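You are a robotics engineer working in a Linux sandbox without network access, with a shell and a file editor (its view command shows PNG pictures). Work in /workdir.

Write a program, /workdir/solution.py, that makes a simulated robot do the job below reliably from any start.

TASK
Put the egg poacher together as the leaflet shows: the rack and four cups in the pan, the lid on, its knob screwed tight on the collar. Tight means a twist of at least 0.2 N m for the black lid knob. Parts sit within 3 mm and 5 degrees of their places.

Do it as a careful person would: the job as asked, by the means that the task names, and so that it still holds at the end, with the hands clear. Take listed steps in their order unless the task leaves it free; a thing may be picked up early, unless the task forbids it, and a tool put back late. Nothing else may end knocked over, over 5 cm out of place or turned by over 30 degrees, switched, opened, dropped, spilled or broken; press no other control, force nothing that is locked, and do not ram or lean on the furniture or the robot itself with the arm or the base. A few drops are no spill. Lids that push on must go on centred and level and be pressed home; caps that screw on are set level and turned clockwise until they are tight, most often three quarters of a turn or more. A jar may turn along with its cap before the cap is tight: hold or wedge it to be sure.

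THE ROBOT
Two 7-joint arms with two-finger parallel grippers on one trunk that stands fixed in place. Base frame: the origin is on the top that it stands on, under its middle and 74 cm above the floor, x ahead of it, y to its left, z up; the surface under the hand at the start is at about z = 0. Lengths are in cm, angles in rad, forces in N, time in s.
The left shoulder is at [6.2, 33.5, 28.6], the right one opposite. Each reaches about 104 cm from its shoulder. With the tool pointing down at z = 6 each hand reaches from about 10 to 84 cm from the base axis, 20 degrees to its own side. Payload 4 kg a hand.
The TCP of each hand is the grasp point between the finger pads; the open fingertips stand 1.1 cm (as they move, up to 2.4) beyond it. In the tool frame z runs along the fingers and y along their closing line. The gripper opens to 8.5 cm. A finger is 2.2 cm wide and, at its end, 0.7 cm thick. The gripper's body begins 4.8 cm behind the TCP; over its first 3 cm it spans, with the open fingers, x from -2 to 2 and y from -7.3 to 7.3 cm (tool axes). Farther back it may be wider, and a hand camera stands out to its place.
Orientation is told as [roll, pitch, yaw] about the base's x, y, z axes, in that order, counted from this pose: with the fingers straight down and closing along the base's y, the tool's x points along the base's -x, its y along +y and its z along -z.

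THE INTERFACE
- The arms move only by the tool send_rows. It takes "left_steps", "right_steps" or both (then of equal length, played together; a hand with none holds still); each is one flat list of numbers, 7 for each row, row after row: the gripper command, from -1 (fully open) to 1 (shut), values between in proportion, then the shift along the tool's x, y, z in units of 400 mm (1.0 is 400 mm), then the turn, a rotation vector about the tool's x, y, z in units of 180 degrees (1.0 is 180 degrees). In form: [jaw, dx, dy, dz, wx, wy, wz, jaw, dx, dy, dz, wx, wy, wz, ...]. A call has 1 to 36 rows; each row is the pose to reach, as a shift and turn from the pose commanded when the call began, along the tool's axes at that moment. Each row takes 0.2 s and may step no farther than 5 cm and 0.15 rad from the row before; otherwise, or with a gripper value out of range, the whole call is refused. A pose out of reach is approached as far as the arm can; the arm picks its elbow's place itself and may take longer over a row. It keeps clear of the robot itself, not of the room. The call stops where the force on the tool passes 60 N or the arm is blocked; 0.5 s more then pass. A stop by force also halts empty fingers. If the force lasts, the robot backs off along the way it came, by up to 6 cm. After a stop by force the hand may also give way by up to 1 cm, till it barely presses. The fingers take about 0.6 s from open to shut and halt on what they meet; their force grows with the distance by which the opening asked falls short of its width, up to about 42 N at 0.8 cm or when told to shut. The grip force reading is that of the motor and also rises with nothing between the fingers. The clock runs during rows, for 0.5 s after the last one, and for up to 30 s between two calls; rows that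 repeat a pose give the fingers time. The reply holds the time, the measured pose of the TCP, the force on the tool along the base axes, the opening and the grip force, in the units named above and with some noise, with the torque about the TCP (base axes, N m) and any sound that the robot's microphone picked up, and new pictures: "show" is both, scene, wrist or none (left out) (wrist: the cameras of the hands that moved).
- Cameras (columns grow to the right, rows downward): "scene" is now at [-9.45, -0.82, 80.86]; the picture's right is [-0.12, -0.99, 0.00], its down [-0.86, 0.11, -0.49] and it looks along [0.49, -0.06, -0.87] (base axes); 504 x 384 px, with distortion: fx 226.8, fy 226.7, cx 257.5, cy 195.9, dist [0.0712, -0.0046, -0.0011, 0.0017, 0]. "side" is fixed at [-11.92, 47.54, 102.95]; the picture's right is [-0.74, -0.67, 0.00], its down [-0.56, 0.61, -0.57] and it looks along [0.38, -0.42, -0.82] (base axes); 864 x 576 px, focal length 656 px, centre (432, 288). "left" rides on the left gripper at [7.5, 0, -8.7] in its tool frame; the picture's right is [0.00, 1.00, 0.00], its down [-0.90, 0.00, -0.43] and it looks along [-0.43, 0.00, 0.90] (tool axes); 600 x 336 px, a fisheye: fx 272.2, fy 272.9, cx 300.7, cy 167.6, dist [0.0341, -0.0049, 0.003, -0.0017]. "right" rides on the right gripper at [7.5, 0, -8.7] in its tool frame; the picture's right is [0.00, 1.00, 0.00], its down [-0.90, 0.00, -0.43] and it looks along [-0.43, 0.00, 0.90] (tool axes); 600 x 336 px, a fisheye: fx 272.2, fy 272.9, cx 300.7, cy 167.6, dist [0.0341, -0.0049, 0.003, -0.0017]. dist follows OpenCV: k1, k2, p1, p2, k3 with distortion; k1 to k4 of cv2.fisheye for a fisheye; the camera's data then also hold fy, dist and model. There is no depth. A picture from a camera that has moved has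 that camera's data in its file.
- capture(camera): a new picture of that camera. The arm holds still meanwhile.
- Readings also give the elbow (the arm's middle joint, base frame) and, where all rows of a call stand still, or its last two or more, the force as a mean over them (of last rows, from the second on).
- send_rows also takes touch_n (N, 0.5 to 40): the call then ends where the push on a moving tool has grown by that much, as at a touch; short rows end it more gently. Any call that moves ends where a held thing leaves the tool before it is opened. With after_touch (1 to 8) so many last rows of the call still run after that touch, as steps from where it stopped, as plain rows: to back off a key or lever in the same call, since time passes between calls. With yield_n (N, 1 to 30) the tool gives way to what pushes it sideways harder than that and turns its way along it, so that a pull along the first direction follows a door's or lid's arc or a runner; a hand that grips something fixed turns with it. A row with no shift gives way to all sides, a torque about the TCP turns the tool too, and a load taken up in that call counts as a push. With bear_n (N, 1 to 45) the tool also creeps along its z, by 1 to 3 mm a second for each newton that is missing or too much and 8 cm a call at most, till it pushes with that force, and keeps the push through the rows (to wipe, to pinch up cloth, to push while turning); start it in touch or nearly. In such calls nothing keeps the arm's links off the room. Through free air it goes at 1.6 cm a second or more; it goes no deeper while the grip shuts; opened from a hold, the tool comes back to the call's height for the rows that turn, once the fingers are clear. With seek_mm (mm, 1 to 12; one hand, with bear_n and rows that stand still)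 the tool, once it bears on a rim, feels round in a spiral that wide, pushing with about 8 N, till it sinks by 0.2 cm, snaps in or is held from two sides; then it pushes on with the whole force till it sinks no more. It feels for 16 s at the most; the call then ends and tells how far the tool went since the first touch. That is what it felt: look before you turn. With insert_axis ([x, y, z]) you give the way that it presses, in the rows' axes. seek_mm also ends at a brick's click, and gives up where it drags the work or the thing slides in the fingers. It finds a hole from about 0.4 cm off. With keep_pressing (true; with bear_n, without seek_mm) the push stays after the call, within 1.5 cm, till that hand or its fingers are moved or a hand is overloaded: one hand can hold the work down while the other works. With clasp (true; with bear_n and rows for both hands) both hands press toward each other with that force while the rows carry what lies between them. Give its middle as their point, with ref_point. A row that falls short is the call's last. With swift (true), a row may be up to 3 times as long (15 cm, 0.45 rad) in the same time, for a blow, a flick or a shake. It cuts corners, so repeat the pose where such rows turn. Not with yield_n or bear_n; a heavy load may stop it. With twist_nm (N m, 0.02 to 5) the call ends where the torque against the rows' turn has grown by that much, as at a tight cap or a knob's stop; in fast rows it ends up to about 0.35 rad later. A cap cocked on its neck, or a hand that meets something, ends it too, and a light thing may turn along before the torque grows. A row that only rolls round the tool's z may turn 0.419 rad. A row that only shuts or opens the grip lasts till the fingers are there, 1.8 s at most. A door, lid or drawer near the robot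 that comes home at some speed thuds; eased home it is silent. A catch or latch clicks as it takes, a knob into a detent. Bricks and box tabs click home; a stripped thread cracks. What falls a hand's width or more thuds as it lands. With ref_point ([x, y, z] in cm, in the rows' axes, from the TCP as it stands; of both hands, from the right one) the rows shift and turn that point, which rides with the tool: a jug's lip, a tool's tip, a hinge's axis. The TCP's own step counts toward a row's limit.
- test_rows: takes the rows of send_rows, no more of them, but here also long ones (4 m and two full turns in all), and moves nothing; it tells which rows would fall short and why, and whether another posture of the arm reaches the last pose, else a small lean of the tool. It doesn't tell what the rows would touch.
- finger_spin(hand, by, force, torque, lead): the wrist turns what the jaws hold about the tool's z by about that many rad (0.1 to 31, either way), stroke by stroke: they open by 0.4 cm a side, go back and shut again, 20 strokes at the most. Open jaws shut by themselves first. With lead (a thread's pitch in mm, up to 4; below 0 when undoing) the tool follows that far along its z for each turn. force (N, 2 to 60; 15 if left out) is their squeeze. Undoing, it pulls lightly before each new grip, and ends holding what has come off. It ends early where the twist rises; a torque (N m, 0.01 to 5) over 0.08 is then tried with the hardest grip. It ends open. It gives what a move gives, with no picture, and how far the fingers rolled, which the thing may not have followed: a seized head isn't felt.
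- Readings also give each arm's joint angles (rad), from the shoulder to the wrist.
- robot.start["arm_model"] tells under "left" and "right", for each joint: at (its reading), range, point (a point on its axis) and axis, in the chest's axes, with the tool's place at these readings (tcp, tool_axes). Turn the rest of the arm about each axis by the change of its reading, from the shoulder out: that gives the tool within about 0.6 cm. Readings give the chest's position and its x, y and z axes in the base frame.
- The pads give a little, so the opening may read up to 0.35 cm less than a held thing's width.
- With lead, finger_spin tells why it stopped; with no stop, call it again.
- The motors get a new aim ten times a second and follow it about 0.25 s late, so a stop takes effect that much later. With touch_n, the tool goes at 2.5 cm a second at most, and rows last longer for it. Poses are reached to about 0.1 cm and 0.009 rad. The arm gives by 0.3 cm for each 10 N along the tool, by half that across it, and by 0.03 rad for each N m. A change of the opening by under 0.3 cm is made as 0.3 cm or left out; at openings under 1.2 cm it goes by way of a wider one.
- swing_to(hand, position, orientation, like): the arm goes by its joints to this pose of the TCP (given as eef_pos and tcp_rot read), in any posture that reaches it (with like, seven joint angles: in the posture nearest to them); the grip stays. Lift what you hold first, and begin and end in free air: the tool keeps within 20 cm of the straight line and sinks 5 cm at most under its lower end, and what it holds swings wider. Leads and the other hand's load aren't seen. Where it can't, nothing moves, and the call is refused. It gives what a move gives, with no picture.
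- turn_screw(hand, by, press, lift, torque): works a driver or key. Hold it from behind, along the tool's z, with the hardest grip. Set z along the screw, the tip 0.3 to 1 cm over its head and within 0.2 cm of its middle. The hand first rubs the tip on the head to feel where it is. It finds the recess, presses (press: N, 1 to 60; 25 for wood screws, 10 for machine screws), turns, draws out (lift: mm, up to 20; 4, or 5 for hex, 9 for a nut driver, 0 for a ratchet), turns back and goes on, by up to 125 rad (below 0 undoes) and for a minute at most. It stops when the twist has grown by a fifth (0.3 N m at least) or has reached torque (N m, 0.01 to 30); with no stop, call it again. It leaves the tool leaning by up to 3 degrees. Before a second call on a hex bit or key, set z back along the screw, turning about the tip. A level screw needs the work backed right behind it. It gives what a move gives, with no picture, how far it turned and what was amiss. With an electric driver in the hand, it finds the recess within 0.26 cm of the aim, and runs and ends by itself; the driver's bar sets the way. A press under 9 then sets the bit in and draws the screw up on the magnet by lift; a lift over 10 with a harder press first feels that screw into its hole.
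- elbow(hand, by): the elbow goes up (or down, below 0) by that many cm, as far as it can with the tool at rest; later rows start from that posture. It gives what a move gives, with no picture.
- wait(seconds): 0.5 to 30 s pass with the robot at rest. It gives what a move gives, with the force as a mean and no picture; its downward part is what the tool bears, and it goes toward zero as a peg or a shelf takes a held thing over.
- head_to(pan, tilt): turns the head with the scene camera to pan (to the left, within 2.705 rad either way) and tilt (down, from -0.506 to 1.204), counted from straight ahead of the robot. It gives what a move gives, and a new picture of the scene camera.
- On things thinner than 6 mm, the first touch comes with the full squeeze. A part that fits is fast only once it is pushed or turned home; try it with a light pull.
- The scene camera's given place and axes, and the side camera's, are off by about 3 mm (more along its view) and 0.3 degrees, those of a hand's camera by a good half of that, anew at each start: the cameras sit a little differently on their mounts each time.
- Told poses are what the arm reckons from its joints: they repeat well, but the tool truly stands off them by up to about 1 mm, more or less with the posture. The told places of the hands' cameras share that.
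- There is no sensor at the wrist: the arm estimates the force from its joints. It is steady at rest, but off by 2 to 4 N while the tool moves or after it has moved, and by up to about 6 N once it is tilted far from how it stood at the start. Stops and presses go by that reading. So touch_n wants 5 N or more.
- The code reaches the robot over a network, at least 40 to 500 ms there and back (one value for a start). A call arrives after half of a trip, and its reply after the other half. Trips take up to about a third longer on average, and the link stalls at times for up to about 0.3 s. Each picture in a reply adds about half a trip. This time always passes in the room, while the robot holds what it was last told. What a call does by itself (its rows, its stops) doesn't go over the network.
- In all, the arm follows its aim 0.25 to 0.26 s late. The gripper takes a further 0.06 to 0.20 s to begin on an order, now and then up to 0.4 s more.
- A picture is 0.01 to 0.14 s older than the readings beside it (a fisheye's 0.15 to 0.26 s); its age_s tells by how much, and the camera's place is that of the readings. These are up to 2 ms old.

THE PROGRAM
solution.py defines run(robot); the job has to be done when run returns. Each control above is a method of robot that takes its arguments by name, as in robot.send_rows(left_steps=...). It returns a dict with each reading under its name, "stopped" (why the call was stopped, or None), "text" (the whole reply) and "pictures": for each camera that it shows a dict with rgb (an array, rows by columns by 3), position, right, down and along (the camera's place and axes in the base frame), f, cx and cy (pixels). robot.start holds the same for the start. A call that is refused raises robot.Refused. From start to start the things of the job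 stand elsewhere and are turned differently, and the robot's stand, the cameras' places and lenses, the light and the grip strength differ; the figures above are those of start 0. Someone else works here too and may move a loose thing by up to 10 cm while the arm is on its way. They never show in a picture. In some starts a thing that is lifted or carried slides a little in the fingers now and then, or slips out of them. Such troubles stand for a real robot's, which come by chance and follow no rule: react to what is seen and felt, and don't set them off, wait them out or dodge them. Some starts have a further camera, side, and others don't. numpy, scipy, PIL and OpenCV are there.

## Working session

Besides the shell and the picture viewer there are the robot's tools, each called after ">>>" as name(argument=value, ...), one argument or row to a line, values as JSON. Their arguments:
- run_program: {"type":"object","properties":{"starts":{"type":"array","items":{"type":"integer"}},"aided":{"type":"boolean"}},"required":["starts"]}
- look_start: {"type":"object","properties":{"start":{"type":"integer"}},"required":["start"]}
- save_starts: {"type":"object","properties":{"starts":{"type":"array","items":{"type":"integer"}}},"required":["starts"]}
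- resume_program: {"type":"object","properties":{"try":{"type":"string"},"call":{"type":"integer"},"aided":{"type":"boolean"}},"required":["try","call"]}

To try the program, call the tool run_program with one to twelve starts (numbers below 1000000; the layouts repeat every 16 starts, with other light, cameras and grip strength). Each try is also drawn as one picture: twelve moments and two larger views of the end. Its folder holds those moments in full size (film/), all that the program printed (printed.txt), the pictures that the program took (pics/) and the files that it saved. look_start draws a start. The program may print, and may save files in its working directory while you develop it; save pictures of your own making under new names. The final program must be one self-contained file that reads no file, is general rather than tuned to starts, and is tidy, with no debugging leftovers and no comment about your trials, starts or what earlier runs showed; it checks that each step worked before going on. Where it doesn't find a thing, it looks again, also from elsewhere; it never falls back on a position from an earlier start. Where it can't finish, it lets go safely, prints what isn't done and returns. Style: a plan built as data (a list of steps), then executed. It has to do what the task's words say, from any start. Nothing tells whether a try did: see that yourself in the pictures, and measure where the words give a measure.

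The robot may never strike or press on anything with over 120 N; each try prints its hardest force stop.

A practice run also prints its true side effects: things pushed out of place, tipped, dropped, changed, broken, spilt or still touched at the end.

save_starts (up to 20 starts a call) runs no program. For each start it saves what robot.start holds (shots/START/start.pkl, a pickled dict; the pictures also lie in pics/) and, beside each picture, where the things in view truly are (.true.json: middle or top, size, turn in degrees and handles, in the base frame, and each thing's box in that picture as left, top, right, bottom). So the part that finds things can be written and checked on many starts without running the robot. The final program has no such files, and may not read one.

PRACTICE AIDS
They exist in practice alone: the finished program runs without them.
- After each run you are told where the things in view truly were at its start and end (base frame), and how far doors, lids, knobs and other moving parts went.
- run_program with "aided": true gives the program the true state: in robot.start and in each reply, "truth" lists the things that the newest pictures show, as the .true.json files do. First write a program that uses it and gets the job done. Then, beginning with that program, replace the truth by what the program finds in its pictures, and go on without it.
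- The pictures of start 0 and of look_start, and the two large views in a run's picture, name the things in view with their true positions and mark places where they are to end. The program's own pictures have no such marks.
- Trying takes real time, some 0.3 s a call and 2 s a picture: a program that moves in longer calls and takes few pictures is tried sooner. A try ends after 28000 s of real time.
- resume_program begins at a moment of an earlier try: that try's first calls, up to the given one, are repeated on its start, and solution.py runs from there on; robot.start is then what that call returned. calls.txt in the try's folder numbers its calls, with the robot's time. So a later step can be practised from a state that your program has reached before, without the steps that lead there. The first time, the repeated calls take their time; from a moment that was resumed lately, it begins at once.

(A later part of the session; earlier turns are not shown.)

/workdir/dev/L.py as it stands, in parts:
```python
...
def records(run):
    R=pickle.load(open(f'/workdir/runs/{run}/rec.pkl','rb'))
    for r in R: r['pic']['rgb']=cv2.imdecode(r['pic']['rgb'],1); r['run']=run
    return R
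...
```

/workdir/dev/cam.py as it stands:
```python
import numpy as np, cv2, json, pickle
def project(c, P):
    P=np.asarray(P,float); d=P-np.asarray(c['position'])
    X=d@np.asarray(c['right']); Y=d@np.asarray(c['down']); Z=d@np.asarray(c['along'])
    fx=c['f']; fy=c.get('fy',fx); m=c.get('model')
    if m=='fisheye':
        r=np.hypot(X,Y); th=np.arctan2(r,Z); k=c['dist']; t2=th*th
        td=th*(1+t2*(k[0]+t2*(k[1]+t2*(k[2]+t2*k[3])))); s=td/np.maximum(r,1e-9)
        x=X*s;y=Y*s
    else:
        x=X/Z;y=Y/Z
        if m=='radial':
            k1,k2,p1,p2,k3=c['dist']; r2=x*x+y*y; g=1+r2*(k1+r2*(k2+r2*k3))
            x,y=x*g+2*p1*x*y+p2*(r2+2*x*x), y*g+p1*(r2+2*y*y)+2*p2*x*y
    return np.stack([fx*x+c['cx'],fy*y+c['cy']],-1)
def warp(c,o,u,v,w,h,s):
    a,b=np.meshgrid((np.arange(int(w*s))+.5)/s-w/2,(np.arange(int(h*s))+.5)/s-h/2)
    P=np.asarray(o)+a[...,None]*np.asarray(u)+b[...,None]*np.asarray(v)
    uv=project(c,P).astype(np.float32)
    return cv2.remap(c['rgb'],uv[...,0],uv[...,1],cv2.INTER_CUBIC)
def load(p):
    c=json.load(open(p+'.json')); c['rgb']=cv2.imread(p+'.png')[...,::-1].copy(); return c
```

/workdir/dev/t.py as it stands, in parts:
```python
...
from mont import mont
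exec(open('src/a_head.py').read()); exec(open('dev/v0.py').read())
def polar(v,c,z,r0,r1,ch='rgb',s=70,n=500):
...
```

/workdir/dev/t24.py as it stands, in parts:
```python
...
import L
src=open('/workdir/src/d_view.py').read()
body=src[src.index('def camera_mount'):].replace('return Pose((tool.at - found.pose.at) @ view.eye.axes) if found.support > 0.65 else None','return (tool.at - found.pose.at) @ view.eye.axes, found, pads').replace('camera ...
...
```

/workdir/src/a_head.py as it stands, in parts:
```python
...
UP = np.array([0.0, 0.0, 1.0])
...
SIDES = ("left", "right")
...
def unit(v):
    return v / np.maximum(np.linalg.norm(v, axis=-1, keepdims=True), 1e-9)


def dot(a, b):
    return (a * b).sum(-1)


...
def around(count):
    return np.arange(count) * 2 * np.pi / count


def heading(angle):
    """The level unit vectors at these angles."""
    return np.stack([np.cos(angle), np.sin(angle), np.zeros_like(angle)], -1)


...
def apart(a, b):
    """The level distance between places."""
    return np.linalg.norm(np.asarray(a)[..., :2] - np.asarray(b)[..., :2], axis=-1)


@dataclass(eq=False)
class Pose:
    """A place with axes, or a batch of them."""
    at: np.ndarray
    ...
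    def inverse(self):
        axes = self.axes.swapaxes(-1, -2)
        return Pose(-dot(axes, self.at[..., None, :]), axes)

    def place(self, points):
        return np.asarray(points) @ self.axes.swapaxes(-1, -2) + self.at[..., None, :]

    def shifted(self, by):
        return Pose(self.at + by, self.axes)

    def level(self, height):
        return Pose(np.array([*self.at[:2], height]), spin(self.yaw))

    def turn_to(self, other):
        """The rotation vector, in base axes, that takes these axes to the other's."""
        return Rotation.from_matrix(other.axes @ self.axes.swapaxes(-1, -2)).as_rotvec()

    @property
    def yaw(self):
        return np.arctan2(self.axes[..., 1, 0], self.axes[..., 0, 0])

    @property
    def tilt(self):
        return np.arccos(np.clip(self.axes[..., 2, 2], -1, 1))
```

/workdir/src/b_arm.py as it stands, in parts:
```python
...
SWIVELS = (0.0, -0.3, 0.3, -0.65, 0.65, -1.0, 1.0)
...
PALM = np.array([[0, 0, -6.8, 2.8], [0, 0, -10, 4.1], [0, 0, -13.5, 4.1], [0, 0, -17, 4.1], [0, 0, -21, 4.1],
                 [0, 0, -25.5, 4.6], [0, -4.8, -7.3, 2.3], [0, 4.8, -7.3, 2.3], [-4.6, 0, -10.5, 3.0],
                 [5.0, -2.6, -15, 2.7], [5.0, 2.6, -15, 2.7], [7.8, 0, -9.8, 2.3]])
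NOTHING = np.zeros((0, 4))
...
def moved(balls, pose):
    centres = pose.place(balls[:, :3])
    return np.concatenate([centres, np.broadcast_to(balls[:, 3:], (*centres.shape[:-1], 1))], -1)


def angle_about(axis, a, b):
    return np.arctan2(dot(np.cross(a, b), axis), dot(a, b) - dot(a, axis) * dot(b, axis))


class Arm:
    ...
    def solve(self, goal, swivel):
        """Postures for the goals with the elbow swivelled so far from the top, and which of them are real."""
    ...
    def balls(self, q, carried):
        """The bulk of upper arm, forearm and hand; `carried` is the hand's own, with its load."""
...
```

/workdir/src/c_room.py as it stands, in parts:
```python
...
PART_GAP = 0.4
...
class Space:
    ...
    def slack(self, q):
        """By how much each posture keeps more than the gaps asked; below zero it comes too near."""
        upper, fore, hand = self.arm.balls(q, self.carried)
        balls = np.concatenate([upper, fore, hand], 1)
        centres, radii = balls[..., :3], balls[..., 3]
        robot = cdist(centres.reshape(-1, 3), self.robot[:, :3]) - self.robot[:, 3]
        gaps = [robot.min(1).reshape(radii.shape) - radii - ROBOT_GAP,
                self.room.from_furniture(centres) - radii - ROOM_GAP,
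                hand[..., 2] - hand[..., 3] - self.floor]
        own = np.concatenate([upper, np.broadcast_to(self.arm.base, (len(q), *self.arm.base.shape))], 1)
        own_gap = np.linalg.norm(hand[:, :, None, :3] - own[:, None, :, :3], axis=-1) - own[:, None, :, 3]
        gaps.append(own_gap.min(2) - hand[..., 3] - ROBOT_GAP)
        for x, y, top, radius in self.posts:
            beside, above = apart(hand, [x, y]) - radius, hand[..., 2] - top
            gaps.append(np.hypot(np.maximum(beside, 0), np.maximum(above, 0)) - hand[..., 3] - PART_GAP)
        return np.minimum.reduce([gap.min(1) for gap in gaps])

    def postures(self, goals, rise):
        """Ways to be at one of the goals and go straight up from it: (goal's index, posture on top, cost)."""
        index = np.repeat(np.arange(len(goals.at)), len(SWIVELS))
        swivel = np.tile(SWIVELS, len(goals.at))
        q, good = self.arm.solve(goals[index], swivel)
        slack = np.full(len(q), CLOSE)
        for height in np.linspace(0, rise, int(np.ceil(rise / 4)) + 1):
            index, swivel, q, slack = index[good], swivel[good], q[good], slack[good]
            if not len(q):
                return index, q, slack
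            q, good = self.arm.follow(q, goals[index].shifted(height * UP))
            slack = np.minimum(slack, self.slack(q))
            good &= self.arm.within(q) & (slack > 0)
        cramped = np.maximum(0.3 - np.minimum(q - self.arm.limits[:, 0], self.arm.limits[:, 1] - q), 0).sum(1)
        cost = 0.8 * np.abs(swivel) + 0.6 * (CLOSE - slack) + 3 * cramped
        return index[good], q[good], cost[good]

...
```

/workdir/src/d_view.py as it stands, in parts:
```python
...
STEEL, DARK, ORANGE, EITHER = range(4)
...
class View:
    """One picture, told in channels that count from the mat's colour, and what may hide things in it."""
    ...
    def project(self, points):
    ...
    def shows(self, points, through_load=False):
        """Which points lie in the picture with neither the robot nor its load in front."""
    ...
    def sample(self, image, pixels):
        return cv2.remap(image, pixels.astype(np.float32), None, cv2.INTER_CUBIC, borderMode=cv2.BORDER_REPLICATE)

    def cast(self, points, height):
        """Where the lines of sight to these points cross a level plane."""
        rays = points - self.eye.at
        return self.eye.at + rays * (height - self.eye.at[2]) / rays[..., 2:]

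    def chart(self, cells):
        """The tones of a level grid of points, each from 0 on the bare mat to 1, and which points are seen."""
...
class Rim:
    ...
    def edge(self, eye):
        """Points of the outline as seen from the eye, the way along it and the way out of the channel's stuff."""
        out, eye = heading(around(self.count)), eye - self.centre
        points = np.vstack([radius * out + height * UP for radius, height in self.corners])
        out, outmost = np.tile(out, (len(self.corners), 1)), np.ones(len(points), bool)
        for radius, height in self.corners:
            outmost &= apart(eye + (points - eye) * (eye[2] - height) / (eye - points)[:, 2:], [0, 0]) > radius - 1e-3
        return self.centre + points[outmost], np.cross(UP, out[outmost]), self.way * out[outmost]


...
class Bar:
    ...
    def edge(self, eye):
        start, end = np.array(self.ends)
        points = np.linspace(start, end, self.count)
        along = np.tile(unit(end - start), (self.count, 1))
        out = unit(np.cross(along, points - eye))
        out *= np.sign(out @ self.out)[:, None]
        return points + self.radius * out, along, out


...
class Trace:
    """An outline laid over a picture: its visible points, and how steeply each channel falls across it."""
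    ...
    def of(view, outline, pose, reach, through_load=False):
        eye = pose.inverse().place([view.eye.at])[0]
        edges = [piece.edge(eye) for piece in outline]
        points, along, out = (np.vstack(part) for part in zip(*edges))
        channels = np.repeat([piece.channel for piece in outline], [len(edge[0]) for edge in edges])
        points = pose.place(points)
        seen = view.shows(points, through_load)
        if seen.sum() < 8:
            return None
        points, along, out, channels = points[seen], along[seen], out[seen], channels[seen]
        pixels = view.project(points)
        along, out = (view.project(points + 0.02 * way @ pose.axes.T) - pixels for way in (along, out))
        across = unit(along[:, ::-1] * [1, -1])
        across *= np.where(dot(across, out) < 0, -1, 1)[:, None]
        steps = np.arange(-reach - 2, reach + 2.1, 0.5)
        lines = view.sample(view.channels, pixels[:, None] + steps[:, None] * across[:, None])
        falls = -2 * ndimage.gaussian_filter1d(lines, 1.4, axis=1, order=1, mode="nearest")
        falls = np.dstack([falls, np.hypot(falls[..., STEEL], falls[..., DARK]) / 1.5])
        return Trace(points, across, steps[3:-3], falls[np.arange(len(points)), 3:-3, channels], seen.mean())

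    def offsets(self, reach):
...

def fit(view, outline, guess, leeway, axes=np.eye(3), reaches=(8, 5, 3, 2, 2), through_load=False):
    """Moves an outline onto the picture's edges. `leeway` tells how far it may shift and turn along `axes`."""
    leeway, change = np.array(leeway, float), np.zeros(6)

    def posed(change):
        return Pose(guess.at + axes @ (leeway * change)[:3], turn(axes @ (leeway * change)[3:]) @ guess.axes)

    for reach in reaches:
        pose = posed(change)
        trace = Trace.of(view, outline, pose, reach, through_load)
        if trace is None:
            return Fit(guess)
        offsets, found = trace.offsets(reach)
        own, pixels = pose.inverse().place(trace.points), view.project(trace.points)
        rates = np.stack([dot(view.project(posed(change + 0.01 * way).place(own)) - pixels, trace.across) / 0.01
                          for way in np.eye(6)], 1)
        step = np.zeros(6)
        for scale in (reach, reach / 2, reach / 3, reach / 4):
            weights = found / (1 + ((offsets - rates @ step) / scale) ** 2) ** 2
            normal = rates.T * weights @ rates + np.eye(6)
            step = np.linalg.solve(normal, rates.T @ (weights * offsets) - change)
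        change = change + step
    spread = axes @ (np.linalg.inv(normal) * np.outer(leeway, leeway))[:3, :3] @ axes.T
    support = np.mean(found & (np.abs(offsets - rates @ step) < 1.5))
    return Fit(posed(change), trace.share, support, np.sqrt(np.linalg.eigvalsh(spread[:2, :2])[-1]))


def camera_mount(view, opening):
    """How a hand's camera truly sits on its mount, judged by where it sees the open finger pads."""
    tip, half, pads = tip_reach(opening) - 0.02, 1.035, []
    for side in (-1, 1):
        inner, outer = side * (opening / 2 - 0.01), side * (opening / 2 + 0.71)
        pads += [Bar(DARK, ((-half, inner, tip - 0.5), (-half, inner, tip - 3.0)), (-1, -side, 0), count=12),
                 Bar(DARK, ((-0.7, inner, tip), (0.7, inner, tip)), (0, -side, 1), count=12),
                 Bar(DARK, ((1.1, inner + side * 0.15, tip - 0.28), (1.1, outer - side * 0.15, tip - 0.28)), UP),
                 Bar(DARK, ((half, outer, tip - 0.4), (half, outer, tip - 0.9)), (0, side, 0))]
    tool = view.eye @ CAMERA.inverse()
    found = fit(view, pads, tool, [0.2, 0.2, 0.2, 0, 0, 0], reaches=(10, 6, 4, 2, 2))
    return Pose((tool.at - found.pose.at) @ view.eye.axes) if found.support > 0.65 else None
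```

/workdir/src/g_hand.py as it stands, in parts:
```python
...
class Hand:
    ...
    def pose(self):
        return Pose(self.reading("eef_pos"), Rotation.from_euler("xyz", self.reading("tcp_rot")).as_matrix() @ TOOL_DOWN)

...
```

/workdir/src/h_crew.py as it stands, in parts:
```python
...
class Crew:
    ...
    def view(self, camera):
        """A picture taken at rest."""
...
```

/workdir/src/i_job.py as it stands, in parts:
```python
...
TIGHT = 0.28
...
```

```bash
cd /workdir && cat dev/slips.py; cd runs; python3 ../dev/slips.py 014_* 015_* 2>&1 | cut -c1-260 | head -90; grep -H . 01[45]_*/printed.txt | grep -v "real s\|put together" | cut -c1-150
```

```text
import sys,re
for d in sys.argv[1:]:
    L=open(d+'/log.txt').read().split('\n')
    for i,l in enumerate(L):
        if 'slipped' in l:
            kind=l.split()[3]
            m=re.match(r'(\d+) (\S+) (\w+) (\w) (\S+) .*?\[(.*?)\].*? w (\S+) (\S+)',L[i-1])
            j=max(k for k in range(i) if L[k].startswith('    track '+kind)); t0=float(next(x for x in L[j:] if x[:1].isdigit()).split()[1])
            nxt=next((x for x in L[i:] if x.startswith('    track '+kind)),'')
            n=re.search(r'true \[(.*?)\].*?/ (\S+)',nxt)
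            gz=[re.search(r'belief-true \[(.*?)\].*moved \[(.*?)\]',x) for x in L[j:i] if 'gauge' in x]
            print(d[-7:],kind,'call',m[1],m[3],'at',m[6],'g',m[8],'dt %.0f'%(float(m[2])-t0),'slid',[round(float(g[1].split()[2])-float(g[2].split()[2]),2) for g in gz if g],'-> landed',n and (n[1],n[2]))
_start1 cup call 64 swing at 33.91, -2.67, 16.96 g 27.0 dt 11 slid [0.0] -> landed ('32.1  1.2  0. ', '0')
start56 cup call 109 swing at 29.48, -0.83, 16.89 g 26.0 dt 10 slid [0.05] -> landed ('31.7  3.7  3.2', '29')
start56 cup call 170 swing at 25.02, -6.93, 16.33 g 26.7 dt 10 slid [0.01] -> landed (' 17.9 -10.4   0. ', '0')
start57 cup call 258 send_ at 36.04, 17.85, 2.86 g 4.3 dt 21 slid [0.0] -> landed ('35.6 18.   0. ', '0')
start58 cup call 157 swing at 25.29, 15.73, 17.82 g 31.5 dt 11 slid [0.0] -> landed ('28.6 20.1  0. ', '0')
start59 cup call 120 swing at 37.07, 13.59, 13.95 g 0.0 dt 14 slid [0.0] -> landed ('34.2 17.1  0. ', '0')
start62 cup call 96 swing at 40.23, -2.97, 16.7 g 25.3 dt 14 slid [-0.02] -> landed ('38.2  1.2  0. ', '0')
start62 cup call 177 swing at 24.34, -3.15, 13.85 g 5.9 dt 14 slid [-0.02] -> landed ('26.9 -2.7  0. ', '0')
start62 lid call 220 send_ at 39.41, -47.69, 9.09 g 25.2 dt 6 slid [] -> landed (' 39.2  -47.8    0.05', '0')
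start62 collar call 268 swing at 37.31, -47.0, 15.3 g 24.9 dt 13 slid [-0.05] -> landed (' 36.7  -47.9    0.05', '0')
start63 cup call 161 swing at 23.32, 10.88, 16.98 g 28.6 dt 9 slid [0.04] -> landed ('20.9 25.5 -0.8', '165')
start64 cup call 123 swing at 41.88, 3.35, 16.77 g 31.1 dt 11 slid [-0.02] -> landed ('41.7  6.4  0. ', '0')
start70 cup call 177 send_ at 39.05, 29.9, 2.53 g 3.6 dt 20 slid [-0.04] -> landed ('39.1 29.9  0. ', '0')
start71 cup call 66 send_ at 23.68, 21.35, 16.19 g 21.5 dt 9 slid [0.02] -> landed ('20.4 19.   0. ', '0')
start71 collar call 227 swing at 23.57, -33.81, 14.51 g 22.2 dt 11 slid [-0.05] -> landed (' 22.5  -34.5    0.05', '0')
start71 collar call 247 swing at 30.55, -20.97, 16.75 g 21.6 dt 12 slid [-0.05] -> landed (' 29.9  -22.     0.05', '0')
014_start1/printed.txt:set cup 1 into the rack: the cup slipped out of the fingers
014_start1/printed.txt:set cup 4 into the rack: the cup came to rest +0.4 cm off its seat's height
014_start1/printed.txt:screw the knob tight: the left hand fell short (out of reach)
014_start1/printed.txt:screw the knob tight: the left hand fell short (out of reach)
014_start1/printed.txt:screw the knob tight: the left hand fell short (out of reach)
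014_start1/printed.txt:Not done: screw the knob tight
014_start12/printed.txt:put the knob on the stud: the lid is not where it was
014_start12/printed.txt:put the knob on the stud: the lid is not where it was
014_start12/printed.txt:put the knob on the stud: the lid is not where it was
014_start12/printed.txt:put the knob on the stud: the lid is not where it was
014_start2/printed.txt:put the knob on the stud: the lid is not where it was
014_start2/printed.txt:put the knob on the stud: the lid is not where it was
014_start2/printed.txt:put the knob on the stud: the lid is not where it was
014_start2/printed.txt:screw the knob tight: the right hand fell short (out of reach)
014_start2/printed.txt:screw the knob tight: the left hand fell short (out of reach)
014_start3/printed.txt:set cup 1 into the rack: the cup came to rest +0.6 cm off its seat's height
014_start3/printed.txt:screw the knob tight: the right arm did not arrive (stopped (left hand): the held thing left the tool; the commanded pose is no
014_start3/printed.txt:screw the knob tight: the lid is not where it was
014_start3/printed.txt:screw the knob tight: the knob did not get tight
014_start3/printed.txt:Not done: screw the knob tight
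014_start4/printed.txt:set the rack into the pan: the rack has been moved
014_start5/printed.txt:set cup 4 into the rack: the cup has been moved
014_start5/printed.txt:screw the knob tight: the right hand fell short (out of reach)
014_start5/printed.txt:screw the knob tight: the left hand fell short (out of reach)
014_start5/printed.txt:screw the knob tight: the right hand fell short (out of reach)
014_start5/printed.txt:Not done: screw the knob tight
015_start56/printed.txt:set the rack into the pan: the rack has been moved
015_start56/printed.txt:set cup 2 into the rack: the cup slipped out of the fingers
015_start56/printed.txt:set cup 2 into the rack: the cup is not where it was
015_start56/printed.txt:set cup 2 into the rack: the cup slipped out of the fingers
015_start56/printed.txt:set cup 3 into the rack: the cup is not where it was
015_start56/printed.txt:set cup 3 into the rack: the cup is not where it was
015_start56/printed.txt:set cup 3 into the rack: the cup came to rest +2.2 cm off its seat's height
015_start56/printed.txt:set cup 3 into the rack: no hand can bring the cup to its seat
015_start57/printed.txt:set cup 1 into the rack: the fingers did not close on the cup
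015_start57/printed.txt:set cup 3 into the rack: the cup is not where it was
015_start57/printed.txt:set cup 4 into the rack: the fingers did not close on the cup
015_start57/printed.txt:set cup 4 into the rack: the cup is not where it was
015_start57/printed.txt:set cup 4 into the rack: the cup slipped out of the fingers
015_start57/printed.txt:put the lid on: the lid is not where it was
015_start57/printed.txt:put the lid on: the fingers did not close on the lid
015_start57/printed.txt:put the lid on: the lid is not where it was
015_start57/printed.txt:put the lid on: the fingers did not close on the lid
015_start57/printed.txt:put the lid on: the lid is not where it was
015_start57/printed.txt:put the lid on: the fingers did not close on the lid
015_start57/printed.txt:put the lid on: the fingers did not close on the lid
015_start57/printed.txt:put the lid on: the fingers did not close on the lid
015_start57/printed.txt:Not done: put the lid on; put the collar on the lid's stud; put the knob on the stud; screw the knob tight
015_start58/printed.txt:set cup 3 into the rack: the cup came to rest +1.1 cm off its seat's height
015_start58/printed.txt:set cup 4 into the rack: the cup slipped out of the fingers
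015_start59/printed.txt:set cup 3 into the rack: the cup slipped out of the fingers
015_start61/printed.txt:set cup 4 into the rack: the cup came to rest +1.5 cm off its seat's height
015_start62/printed.txt:set cup 2 into the rack: the cup slipped out of the fingers
015_start62/printed.txt:set cup 3 into the rack: the cup came to rest +0.9 cm off its seat's height
015_start62/printed.txt:set cup 4 into the rack: the cup slipped out of the fingers
015_start62/printed.txt:put the lid on: the lid slipped out of the fingers
015_start62/printed.txt:put the collar on the lid's stud: the collar slipped out of the fingers
015_start63/printed.txt:set the rack into the pan: the rack has been moved
015_start63/printed.txt:set cup 4 into the rack: the cup slipped out of the fingers
015_start63/printed.txt:set cup 4 into the rack: the fingers did not close on the cup
015_start63/printed.txt:set cup 4 into the rack: the cup is not where it was
015_start63/printed.txt:set cup 4 into the rack: the cup is not where it was
015_start63/printed.txt:set cup 4 into the rack: the cup is not where it was
015_start63/printed.txt:set cup 4 into the rack: the cup is not where it was
015_start63/printed.txt:set cup 4 into the rack: the cup is not where it was
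015_start63/printed.txt:set cup 4 into the rack: the fingers did not close on the cup
015_start63/printed.txt:Not done: set cup 4 into the rack; put the lid on; put the collar on the lid's stud; put the knob on the stud; screw the knob 
015_start64/printed.txt:set cup 3 into the rack: the cup slipped out of the fingers
015_start64/printed.txt:set cup 3 into the rack: the cup came to rest +0.6 cm off its seat's height
015_start69/printed.txt:set cup 4 into the rack: the fingers did not close on the cup
015_start70/printed.txt:set cup 4 into the rack: the cup slipped out of the fingers
015_start70/printed.txt:screw the knob tight: the knob did not get tight
015_start71/printed.txt:set cup 1 into the rack: the cup slipped out of the fingers
015_start71/printed.txt:put the collar on the lid's stud: the collar slipped out of the fingers
015_start71/printed.txt:put the collar on the lid's stud: the collar slipped out of the fingers
```

```bash
cd /workdir && cp -r src src_015 && grep -n "SETBACK\|=====\|track\|gauge\|confirm\|discover" runs/015_start56/log.txt | sed -n 18,75p | cut -c1-190; cat dev/tq.sh
```

```text
51:    track cup true [27.3 38.   0. ] belief-true [ 0.01 -0.06  0.  ] yaw 1.0 tilt 0.0 / 0 moved [0.01 0.   0.  ] fits (0.90 0.96 0.01)
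56:    gauge cup true [27.4 37.8  2. ] belief-true [-0.04  0.02  0.01] yaw 0.0 tilt 0.1 / 0 moved [ 0.05 -0.15  0.02] fits (0.72 0.92 0.02)
60:    gauge cup true [39.3 -3.8  8.2] belief-true [ 0.05  0.03 -0.01] yaw 0.1 tilt 0.3 / 0 moved [ 0.06  0.02 -0.01] fits (0.72 0.96 0.02)
61:    track pan true [35.6 -0.1  0. ] belief-true [0.05 0.   0.  ] yaw 0.4 tilt 0.0 / 0 moved [ 0.05 -0.02  0.  ] fits (0.66 0.92 0.02)
67:    confirm cup true [39.3 -4.   2.1] belief-true [ 0.06  0.11 -0.  ] yaw -0.6 tilt 0.0 / 0 moved [0.06 0.06 0.01] fits (1.00 0.95 0.02)
68:===== set cup 2 into the rack 157.4
72:    track cup true [22.7 22.4  0. ] belief-true [-0.    0.11  0.  ] yaw -3.0 tilt 0.0 / 0 moved [-0.12  0.05  0.  ] fits (1.00 0.93 0.02)
76:    track cup true [22.7 22.4  0. ] belief-true [-0.01  0.06  0.  ] yaw -3.0 tilt 0.0 / 0 moved [-0.01 -0.05  0.  ] fits (0.87 0.94 0.01)
81:    gauge cup true [22.8 22.3  2. ] belief-true [0.04 0.04 0.05] yaw 0.0 tilt 0.0 / 0 moved [ 0.14 -0.14  0.  ] fits (0.68 1.00 0.01)
84:!!!!! SETBACK the cup slipped out of the fingers
87:    track pan true [35.6 -0.1  0. ] belief-true [0.06 0.15 0.  ] yaw 0.2 tilt 0.0 / 0 moved [0.01 0.15 0.  ] fits (0.83 0.99 0.02)
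88:    discover_on_top [] lacking []
90:!!!!! SETBACK the cup is not where it was
91:    track cup true [31.7  3.7  3.2] belief-true [ 0.21 -2.44 -3.2 ] yaw -0.8 tilt 0.0 / 29 moved [0. 0. 0.] fits (1.00 0.05 0.23)
94:    track pan true [35.6 -0.1  0. ] belief-true [0.07 0.04 0.  ] yaw 0.2 tilt 0.0 / 0 moved [ 0.01 -0.11  0.  ] fits (0.70 1.00 0.03)
95:    discover_on_top [] lacking ['cup']
97:    discover [] lacking ['cup']
99:    discover [] lacking ['cup']
101:    discover [] lacking ['cup']
105:    discover [] lacking ['cup']
109:    discover [] lacking ['cup']
113:    discover [] lacking ['cup']
114:!!!!! SETBACK no arm can get there
120:    track cup true [ 14.1 -10.5   0. ] belief-true [0.02 0.11 0.  ] yaw 1.2 tilt 0.0 / 0 moved [-0.2 -0.2  0. ] fits (1.00 0.92 0.02)
124:    track cup true [ 14.1 -10.5   0. ] belief-true [0.03 0.05 0.  ] yaw 1.2 tilt 0.0 / 0 moved [ 0.01 -0.06  0.  ] fits (0.87 0.96 0.02)
129:    gauge cup true [ 14.2 -10.4   2. ] belief-true [ 0.06 -0.04  0.01] yaw 0.2 tilt 0.0 / 0 moved [ 0.15 -0.06  0.  ] fits (0.67 1.00 0.02)
132:!!!!! SETBACK the cup slipped out of the fingers
135:    track pan true [35.6 -0.1  0. ] belief-true [0.02 0.05 0.  ] yaw 0.3 tilt 0.0 / 0 moved [-0.04  0.01  0.  ] fits (0.92 1.00 0.03)
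136:    discover_on_top [('cup', [31.5, 3.7, 3.3])] lacking []
138:    track cup true [ 17.9 -10.4   0. ] belief-true [0.06 0.03 0.  ] yaw -9.8 tilt 0.0 / 0 moved [-4.28 -2.1   0.  ] fits (0.72 1.00 0.03)
142:    track cup true [ 17.9 -10.4   0. ] belief-true [0.05 0.   0.  ] yaw -9.8 tilt 0.0 / 0 moved [-0.01 -0.02  0.  ] fits (0.87 0.98 0.01)
147:    gauge cup true [ 18.1 -10.    2. ] belief-true [0.04 0.05 0.03] yaw 0.2 tilt 0.1 / 0 moved [0.19 0.47 0.  ] fits (0.70 1.00 0.01)
151:    gauge cup true [39.4  3.6  7.6] belief-true [0.01 0.03 0.06] yaw 0.2 tilt 0.8 / 1 moved [ 0.08 -0.11 -0.37] fits (0.72 0.95 0.09)
152:    track pan true [35.6 -0.1  0. ] belief-true [0.09 0.05 0.  ] yaw 0.4 tilt 0.0 / 0 moved [0.07 0.   0.  ] fits (0.76 0.86 0.02)
158:    confirm cup true [39.5  3.6  2.1] belief-true [-0.02  0.06 -0.  ] yaw 0.4 tilt 0.0 / 0 moved [-0.03 -0.01 -0.03] fits (1.00 1.00 0.02)
159:===== set cup 3 into the rack 372.4
161:!!!!! SETBACK the cup is not where it was
162:    track cup true [31.7  3.7  3.2] belief-true [-0.2   0.03  0.1 ] yaw 44.3 tilt 7.2 / 29 moved [0. 0. 0.] fits (1.00 0.40 0.06)
164:    track pan true [35.6 -0.1  0. ] belief-true [-0.57  0.12  0.  ] yaw -2.9 tilt 0.0 / 0 moved [-0.66  0.07  0.  ] fits (0.75 0.53 0.05)
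165:    discover_on_top [('cup', [31.6, 3.5, 2.1])] lacking []
167:!!!!! SETBACK the cup is not where it was
168:    track cup true [31.7  3.7  3.2] belief-true [-0.11 -0.2  -1.1 ] yaw -0.2 tilt 0.0 / 29 moved [0. 0. 0.] fits (1.00 0.46 0.06)
170:    track pan true [35.6 -0.1  0. ] belief-true [ 0.07 -0.01  0.  ] yaw 0.2 tilt 0.0 / 0 moved [ 0.63 -0.13  0.  ] fits (0.84 0.98 0.02)
171:    discover_on_top [] lacking ['cup']
173:    discover [] lacking ['cup']
175:    discover [] lacking ['cup']
177:    discover [] lacking ['cup']
181:    discover [] lacking ['cup']
185:    discover [] lacking ['cup']
189:    discover [] lacking ['cup']
190:!!!!! SETBACK no arm can get there
193:    track cup true [13.3  7.   0. ] belief-true [0.07 0.16 0.  ] yaw -5.3 tilt 0.0 / 0 moved [-0.17 -0.02  0.  ] fits (1.00 0.92 0.02)
197:    track cup true [13.3  7.   0. ] belief-true [0.07 0.15 0.  ] yaw -5.3 tilt 0.0 / 0 moved [ 0.01 -0.    0.  ] fits (0.87 0.96 0.01)
202:    gauge cup true [13.3  7.4  2. ] belief-true [0.08 0.08 0.04] yaw -0.3 tilt 0.0 / 0 moved [-0.01  0.28 -0.  ] fits (0.64 1.00 0.01)
206:    gauge cup true [32.1  3.6  8.1] belief-true [ 0.01  0.1  -0.04] yaw -0.4 tilt 0.1 / 0 moved [ 0.18 -0.    0.  ] fits (0.66 0.93 0.02)
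207:    track pan true [35.6 -0.1  0. ] belief-true [0.   0.18 0.  ] yaw 0.1 tilt 0.0 / 0 moved [-0.06  0.19  0.  ] fits (0.86 0.86 0.02)
210:!!!!! SETBACK the cup came to rest +2.2 cm off its seat's height
220:    track pan true [35.6 -0.1  0. ] belief-true [0.07 0.2  0.  ] yaw 0.3 tilt 0.0 / 0 moved [0.07 0.02 0.  ] fits (0.83 0.98 0.02)
#!/bin/sh
# compact view of the screwing phase
awk '/===== screw/{f=1} f' $1/log.txt | python3 -c "
import sys,re
out=[]
for l in sys.stdin:
    if 'SETBACK' in l or 'track' in l or '=====' in l: out.append('\n'+l.strip()[:110]+'\n'); continue
    m=re.search(r'rest Mz (\S+)',l)
    if m: out.append(m.group(1)); continue
    m=re.search(r'send_ (\w) (\d+) (\{.*?\})? *\[.*?\] \[.*?, .*?, (.*?)\] w (\S+) (\S+)',l)
    if m and 'twist' in l: out.append('| R%s(%.2f%s g%s)'%(m.group(2),float(m.group(4)),' STOP'+''.join(re.findall(r'row (\d+)',l)) if 'stopped' in l else '',m.group(6)))
    elif m and float(m.group(6))>10 and m.group(2)!='1': out.append('r(%.2f)'%float(m.group(4)))
    elif m and m.group(2)=='1' and float(m.group(6))<5: out.append('open')
    elif m and m.group(2)=='1': out.append('shut(%.2f)'%float(m.group(4)))
print(' '.join(out))"
```

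```bash
cd /workdir && grep -n "SETBACK\|=====\|track\|gauge\|confirm\|discover" runs/015_start56/log.txt | sed -n 76,100p | cut -c1-190; cd runs; for r in 015_start58 015_start70; do sh ../dev/tq.sh $r | tail -c 1100; echo; done
```

```text
221:    discover_on_top [('cup', [31.9, 3.8, 2.1])] lacking []
223:    track cup true [39.2 26.9  0. ] belief-true [-0.01  0.14  0.  ] yaw 28.1 tilt 0.0 / 0 moved [ 0.11 -0.    0.  ] fits (1.00 1.00 0.02)
227:    track cup true [39.2 26.9  0. ] belief-true [0.03 0.18 0.  ] yaw 28.1 tilt 0.0 / 0 moved [0.04 0.04 0.  ] fits (1.00 0.93 0.01)
232:    gauge cup true [39.1 27.   2. ] belief-true [-0.14  0.04 -0.18] yaw 28.1 tilt 1.7 / 0 moved [-0.25 -0.03 -0.21] fits (0.78 0.91 0.05)
242:    track cup true [39.2 27.   0. ] belief-true [-0.02  0.16  0.  ] yaw 1.9 tilt 0.0 / 0 moved [0.09 0.03 0.  ] fits (1.00 1.00 0.02)
246:    track cup true [39.2 27.   0. ] belief-true [0.01 0.16 0.  ] yaw 1.9 tilt 0.0 / 0 moved [0.03 0.   0.  ] fits (1.00 0.93 0.01)
251:    gauge cup true [39.1 27.1  2. ] belief-true [-0.09  0.04 -0.23] yaw 1.8 tilt 1.7 / 0 moved [-0.21 -0.01 -0.25] fits (0.78 0.89 0.06)
260:!!!!! SETBACK no hand can bring the cup to its seat
262:    track pan true [35.6 -0.1  0. ] belief-true [0.08 0.12 0.  ] yaw 0.2 tilt 0.0 / 0 moved [ 0.01 -0.08  0.  ] fits (1.00 1.00 0.02)
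263:    discover_on_top [] lacking []
265:    track cup true [39.1 26.9  0. ] belief-true [-0.07  0.15  0.  ] yaw 5.4 tilt 0.0 / 0 moved [-0.06  0.03  0.  ] fits (1.00 1.00 0.02)
269:    track cup true [39.1 26.9  0. ] belief-true [-0.03  0.17  0.  ] yaw 5.4 tilt 0.0 / 0 moved [0.04 0.02 0.  ] fits (0.87 0.98 0.02)
274:    gauge cup true [39.1 27.1  2. ] belief-true [-0.08  0.17  0.04] yaw 0.4 tilt 0.0 / 1 moved [-0.03  0.28 -0.  ] fits (0.69 1.00 0.02)
278:    gauge cup true [32.1 -3.8  8.1] belief-true [-0.1   0.1   0.02] yaw 0.4 tilt 0.2 / 1 moved [0.16 0.   0.  ] fits (0.69 0.74 0.02)
279:    track pan true [35.6 -0.1  0. ] belief-true [0.07 0.11 0.  ] yaw -0.1 tilt 0.0 / 0 moved [-0.01 -0.02  0.  ] fits (0.68 0.93 0.02)
285:    confirm cup true [31.9 -3.7  2.1] belief-true [-0.05  0.03 -0.  ] yaw -0.1 tilt 0.0 / 0 moved [-0.04 -0.06 -0.08] fits (0.93 1.00 0.02)
286:===== set cup 4 into the rack 668.6
288:    track cup true [31.9  3.7  2.1] belief-true [-0.05  0.1  -0.  ] yaw -2.3 tilt 0.0 / 0 moved [-0.01 -0.03  0.  ] fits (1.00 0.98 0.02)
292:    track cup true [31.9  3.7  2.1] belief-true [-0.04  0.06 -0.  ] yaw -2.3 tilt 0.0 / 0 moved [ 0.01 -0.04  0.  ] fits (0.87 0.94 0.02)
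297:    gauge cup true [32.   3.5  4.1] belief-true [-0.05  0.14  0.06] yaw 0.7 tilt 0.0 / 0 moved [ 0.1  -0.07  0.  ] fits (0.65 0.82 0.02)
301:    gauge cup true [31.8  3.8  8.1] belief-true [ 0.08  0.14 -0.02] yaw 0.7 tilt 0.2 / 0 moved [-0.1   0.12 -0.  ] fits (0.63 0.92 0.02)
302:    track pan true [35.6 -0.1  0. ] belief-true [0.04 0.17 0.  ] yaw 0.1 tilt 0.0 / 0 moved [-0.03  0.06  0.  ] fits (0.86 0.84 0.02)
308:    confirm cup true [32.   3.7  2.1] belief-true [-0.05  0.17 -0.  ] yaw 0.1 tilt 0.0 / 0 moved [-0.06  0.01 -0.02] fits (0.92 0.98 0.02)
309:===== put the lid on 711.0
311:    track lid true [ 43.8  -27.5    0.05] belief-true [-0.06  0.1  -0.05] yaw 0.0 tilt 0.0 / 0 moved [-0.06 -0.22  0.  ] fits (0.90 0.87 0.02)

===== screw the knob tight 423.1
 open -0.05 open -0.02 
track lid true [ 35.4  -10.6    4.85] belief-true [-0.06  0.15  0.05] yaw 0.0 tilt 0.0 / 0 moved [-0.27  0.15 
 shut(-0.65) -0.06 | R23(2.23 g38.6) open -0.12 shut(-0.65) -0.04 | R23(2.23 g38.7) open -0.11 shut(-0.65) 0.06 | R23(2.22 g38.3) open -0.03 shut(-0.64) 0.08 | R23(2.23 g38.6) open -0.11 shut(-0.65) 0.02 | R23(2.23 g38.2) open 0.02 shut(-0.66) -0.02 | R23(2.22 g38.3) open -0.12 shut(-0.66) -0.18 | R23(2.22 g38.6) open 0.0 shut(-0.65) -0.02 | R23(-2.33 STOP12 g38.7) open -0.15 shut(-0.66) 0.01 | R23(-1.52 STOP7 g38.9) r(-1.54) 0.32 r(-1.58) 0.56 r(-1.62) 0.49 r(-1.66) 0.45 open 0.04 
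===== let go and take the hands away 582.8
 open

13) -0.1 | R23(-1.57 STOP11 g23.4) open 0.01 shut(-0.13) 0.0 | R23(-0.23 STOP2 g23.2) r(-0.26) 0.24 r(-0.29) 0.18 r(-0.34) 0.19 r(-0.38) 0.16 open -0.02 open shut(-0.13) 0.15 | R23(2.76 g22.8) open 0.12 shut(-0.14) 0.18 | R23(-0.62 STOP5 g22.9) open -0.01 shut(-0.14) 0.06 | R23(-0.28 STOP3 g22.6) r(-0.31) 0.31 r(-0.35) 0.14 r(-0.39) 0.23 r(-0.43) 0.32 open 0.04 open shut(-0.13) -0.03 | R23(-1.47 STOP10 g22.8) r(-1.49) 0.34 r(-1.53) 0.34 r(-1.57) 0.2 r(-1.61) 0.32 open 0.04 shut(-0.14) 0.12 | R23(-0.61 STOP5 g22.9) r(-0.63) 0.31 r(-0.67) 0.37 r(-0.71) 0.28 r(-0.75) 0.07 open -0.03 
!!!!! SETBACK the knob did not get tight
 open -0.02 
track lid true [36.2   4.2   4.95] belief-true [-0.08  0.01 -0.05] yaw 0.0 tilt 0.0 / 0 moved [ 0.71 -0.22 -0.
 open -0.06 open 0.02 
track lid true [36.3   4.2   4.85] belief-true [-0.06  0.09  0.05] yaw 0.0 tilt 0.0 / 0 moved [0.12 0.08 0.  ]
 shut(-2.49) 0.02 | R23(2.88 STOP8 g22.3) open -0.04 shut(-2.49) -0.06 | R23(-2.63 STOP3 g23.4) r(-2.66) 0.33 r(-2.70) 0.27 r(-2.74) 0.21 r(-2.78) 0.26 open -0.09 
===== let go and take the hands away 734.8
 open
```

```bash
cd /workdir
python3 - <<'EOF'
import re
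def sub(path, old, new, count=1):
    s = open(path).read()
    assert s.count(old) == count, (path, old[:60], s.count(old))
    open(path, 'w').write(s.replace(old, new))

# ---------------- a_head
sub('src/a_head.py', '''@dataclass(eq=False)
class Pose:''', '''def cast(eye, points, height):
    """Where the lines of sight to these points cross a level plane."""
    rays = points - eye
    return eye + rays * (height - eye[2]) / rays[..., 2:]


@dataclass(eq=False)
class Pose:''')
sub('src/a_head.py', '''    def shifted(self, by):''', '''    def own(self, point):
        """A point, told in these axes."""
        return self.inverse().place([point])[..., 0, :]

    def shifted(self, by):''')
sub('src/a_head.py', '''    @property
    def tilt(self):
        return np.arccos(np.clip(self.axes[..., 2, 2], -1, 1))
''', '''    @property
    def tilt(self):
        return np.arccos(np.clip(self.axes[..., 2, 2], -1, 1))

    @property
    def slope(self):
        """The direction toward which the z axis leans."""
        return np.arctan2(self.axes[..., 1, 2], self.axes[..., 0, 2])
''')

# ---------------- b_arm
sub('src/b_arm.py', '''def angle_about(''', '''def bottom(balls):
    return (balls[..., 2] - balls[..., 3]).min(-1)


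def angle_about(''')

# ---------------- c_room
sub('src/c_room.py', '''@dataclass
class Space:
    """What one arm has to keep clear of. Posts are upright cylinders: rows of x, y, top and radius."""''',
'''def clearance(balls, posts):
    """How far each set of balls stays out of the posts, which are upright cylinders: rows of x, y, top and radius."""
    least = np.full(balls.shape[:-1], np.inf)
    for x, y, top, radius in posts:
        gaps = np.array([apart(balls, [x, y]) - radius, balls[..., 2] - top])
        least = np.minimum(least, np.hypot(*np.maximum(gaps, 0)) + np.minimum(gaps.max(0), 0))
    return (least - balls[..., 3]).min(-1)


@dataclass
class Space:
    """What one arm has to keep clear of."""''')
sub('src/c_room.py', '''                hand[..., 2] - hand[..., 3] - self.floor]
''', '''                hand[..., 2] - hand[..., 3] - self.floor,
                clearance(hand, self.posts)[:, None] - PART_GAP]
''')
sub('src/c_room.py', '''        for x, y, top, radius in self.posts:
            beside, above = apart(hand, [x, y]) - radius, hand[..., 2] - top
            gaps.append(np.hypot(np.maximum(beside, 0), np.maximum(above, 0)) - hand[..., 3] - PART_GAP)
''', '')
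sub('src/c_room.py', '''        index = np.repeat(np.arange(len(goals.at)), len(SWIVELS))
        swivel = np.tile(SWIVELS, len(goals.at))
        q, good = self.arm.solve(goals[index], swivel)
''', '''        index = np.flatnonzero(bottom(moved(PALM, goals)) > PART_GAP)
        index, swivel = np.repeat(index, len(SWIVELS)), np.tile(SWIVELS, len(index))
        q, good = self.arm.solve(goals[index], swivel)
''')

# ---------------- d_view
sub('src/d_view.py', '''    def cast(self, points, height):
        """Where the lines of sight to these points cross a level plane."""
        rays = points - self.eye.at
        return self.eye.at + rays * (height - self.eye.at[2]) / rays[..., 2:]

''', '''    def colours(self, points):
        return self.sample(self.channels, self.project(points))

''')
sub('src/d_view.py', '''        """Points of the outline as seen from the eye, the way along it and the way out of the channel's stuff."""
        out, eye = heading(around(self.count)), eye - self.centre
        points = np.vstack([radius * out + height * UP for radius, height in self.corners])
        out, outmost = np.tile(out, (len(self.corners), 1)), np.ones(len(points), bool)
        for radius, height in self.corners:
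            outmost &= apart(eye + (points - eye) * (eye[2] - height) / (eye - points)[:, 2:], [0, 0]) > radius - 1e-3
        return self.centre + points[outmost], np.cross(UP, out[outmost]), self.way * out[outmost]
''', '''        """Points, the ways along the outline and out of the channel's stuff, and which points the eye sees on it."""
        radii, heights = np.repeat(self.corners, self.count, axis=0).T
        radial = np.tile(heading(around(self.count)), (len(self.corners), 1))
        points, along = radii[:, None] * radial + heights[:, None] * UP, np.cross(UP, radial)
        out = unit(np.cross(along, points - (eye - self.centre)[..., None, :]))
        out *= np.sign(dot(out, radial))[..., None]
        extent = np.max([radius * apart(out, [0, 0]) + height * out[..., 2] for radius, height in self.corners], axis=0)
        return self.centre + points, along, self.way * out, extent < dot(out, points) + 1e-3
''')
sub('src/d_view.py', '''        return points + self.radius * out, along, out
''', '''        return points + self.radius * out, along, out, np.ones(self.count, bool)


def with_either(falls):
    return np.dstack([falls, np.hypot(falls[..., STEEL], falls[..., DARK]) / 1.5])
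''')
sub('src/d_view.py', '''        eye = pose.inverse().place([view.eye.at])[0]
        edges = [piece.edge(eye) for piece in outline]
        points, along, out = (np.vstack(part) for part in zip(*edges))
''', '''        edges = [piece.edge(pose.own(view.eye.at)) for piece in outline]
        points, along, out, outmost = (np.concatenate(part) for part in zip(*edges))
''')
sub('src/d_view.py', '''        seen = view.shows(points, through_load)
''', '''        seen = outmost & view.shows(points, through_load)
''')
sub('src/d_view.py', '''        falls = -2 * ndimage.gaussian_filter1d(lines, 1.4, axis=1, order=1, mode="nearest")
        falls = np.dstack([falls, np.hypot(falls[..., STEEL], falls[..., DARK]) / 1.5])
        return Trace(points, across, steps[3:-3], falls[np.arange(len(points)), 3:-3, channels], seen.mean())
''', '''        falls = with_either(-2 * ndimage.gaussian_filter1d(lines, 1.4, axis=1, order=1, mode="nearest"))
        return Trace(points, across, steps[3:-3], falls[np.arange(len(points)), 3:-3, channels], seen[outmost].mean())
''')
sub('src/d_view.py', '''    found = fit(view, pads, tool, [0.2, 0.2, 0.2, 0, 0, 0], reaches=(10, 6, 4, 2, 2))
    return Pose((tool.at - found.pose.at) @ view.eye.axes) if found.support > 0.65 else None
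''', '''    guesses = tool.place(0.2 * np.vstack([np.zeros(3), np.eye(3), -np.eye(3)]))
    found = best_of(fit(view, pads, Pose(at, tool.axes), [0.2, 0.2, 0.2, 0, 0, 0], reaches=(6, 4, 2, 2))
                    for at in guesses)
    return replace(found, pose=Pose((tool.at - found.pose.at) @ view.eye.axes))
''')
sub('src/d_view.py', '''def fit(view, outline''', '''def best_of(fits):
    return max(fits, key=lambda found: found.support)


def fit(view, outline''')
EOF
cat > dev/t26.py <<'EOF'
from L import *
for run in sorted(glob.glob('/workdir/runs/01[45]_*')):
    R=records(run.split('/')[-1]); out=[]
    for h in SIDES:
        o=[]
        for r in R:
            if r['cam']==h and r['state'][h+'_gripper_width']>8.3:
                f=camera_mount(View(r['pic'],NOTHING),r['state'][h+'_gripper_width']); o.append((f.support,f.pose.at))
        o=o[:5]; best=max(o,key=lambda x:x[0])
        out.append(f"{h[0]} {best[1]} "+' '.join(f"{s:.2f}/{np.linalg.norm(a-best[1]):.2f}" for s,a in o))
    print(run[-7:],' | '.join(out))
EOF
cd dev && python3 t26.py
```

```text
_start1 l [0.02 0.12 0.27] 1.00/0.00 1.00/0.00 0.89/0.00 | r [ 0.06  0.16 -0.25] 0.90/0.02 0.92/0.02 0.68/0.01 0.89/0.03 0.99/0.00
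start12 l [ 0.01  0.05 -0.53] 1.00/0.00 1.00/0.01 0.67/0.02 0.93/0.01 0.97/0.05 | r [-0.14  0.01 -0.44] 0.93/0.03 0.96/0.03 0.67/0.03 1.00/0.00 1.00/0.06
_start2 l [0.06 0.01 0.26] 0.85/0.00 0.88/0.00 0.62/0.01 | r [ 0.02 -0.15 -0.08] 1.00/0.00 1.00/0.00 0.46/0.21 0.92/0.01 0.99/0.01
_start3 l [ 0.13 -0.    0.17] 0.99/0.01 0.99/0.01 0.83/0.01 1.00/0.00 | r [ 0.13  0.05 -0.09] 1.00/0.00 1.00/0.01 0.67/0.03 1.00/0.02 0.88/0.01
_start4 l [0.05 0.05 0.04] 1.00/0.00 0.99/0.00 0.69/0.03 0.93/0.00 1.00/0.01 | r [ 0.1  -0.17 -0.05] 0.96/0.06 0.97/0.06 0.67/0.06 1.00/0.00 1.00/0.08
_start5 l [ 0.18 -0.    0.  ] 1.00/0.00 1.00/0.00 0.67/0.02 0.99/0.01 0.99/0.01 | r [-0.2  0.  -0.3] 0.99/0.00 0.99/0.00 0.67/0.01 0.78/0.01 0.86/0.01
start56 l [0.08 0.09 0.38] 1.00/0.00 1.00/0.00 0.68/0.02 0.99/0.05 | r [ 0.02  0.08 -0.14] 0.93/0.01 0.93/0.01 0.57/0.02 1.00/0.00 1.00/0.02
start57 l [0.05 0.02 0.4 ] 0.97/0.01 0.97/0.01 0.82/0.00 1.00/0.00 | r [0.14 0.13 0.14] 0.83/0.01 0.83/0.01 0.67/0.02 1.00/0.00 0.93/0.01
start58 l [ 0.06 -0.08  0.14] 0.96/0.00 0.96/0.00 0.64/0.01 | r [ 0.14 -0.2   0.01] 0.96/0.01 0.96/0.01 0.62/0.02 0.99/0.00 0.90/0.02
start59 l [-0.01 -0.03  0.15] 1.00/0.00 1.00/0.01 0.65/0.02 0.79/0.02 1.00/0.02 | r [-0.09 -0.25  0.01] 0.93/0.05 0.93/0.04 0.47/0.27 1.00/0.00 1.00/0.04
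start61 l [-0.2  -0.18  0.27] 0.99/0.00 0.99/0.00 0.69/0.02 0.97/0.01 | r [-0.03 -0.02 -0.1 ] 0.93/0.01 0.93/0.01 0.56/0.03 1.00/0.00 1.00/0.01
start62 l [-0.13  0.02 -0.23] 0.99/0.00 0.99/0.01 0.83/0.03 0.76/0.02 | r [-0.07  0.19 -0.45] 0.97/0.02 0.99/0.02 0.51/0.01 1.00/0.00 0.96/0.02
start63 l [-0.04  0.03  0.06] 0.94/0.01 0.94/0.01 0.69/0.01 1.00/0.00 | r [-0.09  0.   -0.13] 0.94/0.03 0.94/0.03 0.65/0.03 1.00/0.00
start64 l [0.05 0.2  0.27] 0.99/0.00 1.00/0.00 0.83/0.01 1.00/0.01 | r [ 0.02 -0.2  -0.17] 0.86/0.00 0.89/0.04 0.65/0.02 0.97/0.00
start66 l [-0.11  0.22  0.08] 1.00/0.00 0.99/0.00 0.67/0.01 | r [-0.03 -0.08 -0.02] 0.93/0.01 0.93/0.01 0.57/0.04 0.88/0.00 0.97/0.00
start69 l [ 0.05 -0.02 -0.26] 1.00/0.00 1.00/0.00 0.65/0.01 1.00/0.00 1.00/0.01 | r [ 0.09 -0.15 -0.04] 0.93/0.00 0.93/0.01 0.67/0.02 0.61/0.01 0.85/0.02
start70 l [ 0.   -0.01 -0.01] 1.00/0.00 1.00/0.01 0.68/0.03 0.94/0.00 0.96/0.02 | r [-0.07  0.   -0.15] 1.00/0.00 1.00/0.00 0.62/0.02 1.00/0.01 1.00/0.04
start71 l [-0.04 -0.15 -0.11] 0.96/0.01 0.96/0.01 0.68/0.01 1.00/0.00 | r [0.05 0.08 0.06] 0.85/0.02 0.85/0.02 0.64/0.03 1.00/0.00 0.92/0.11
```

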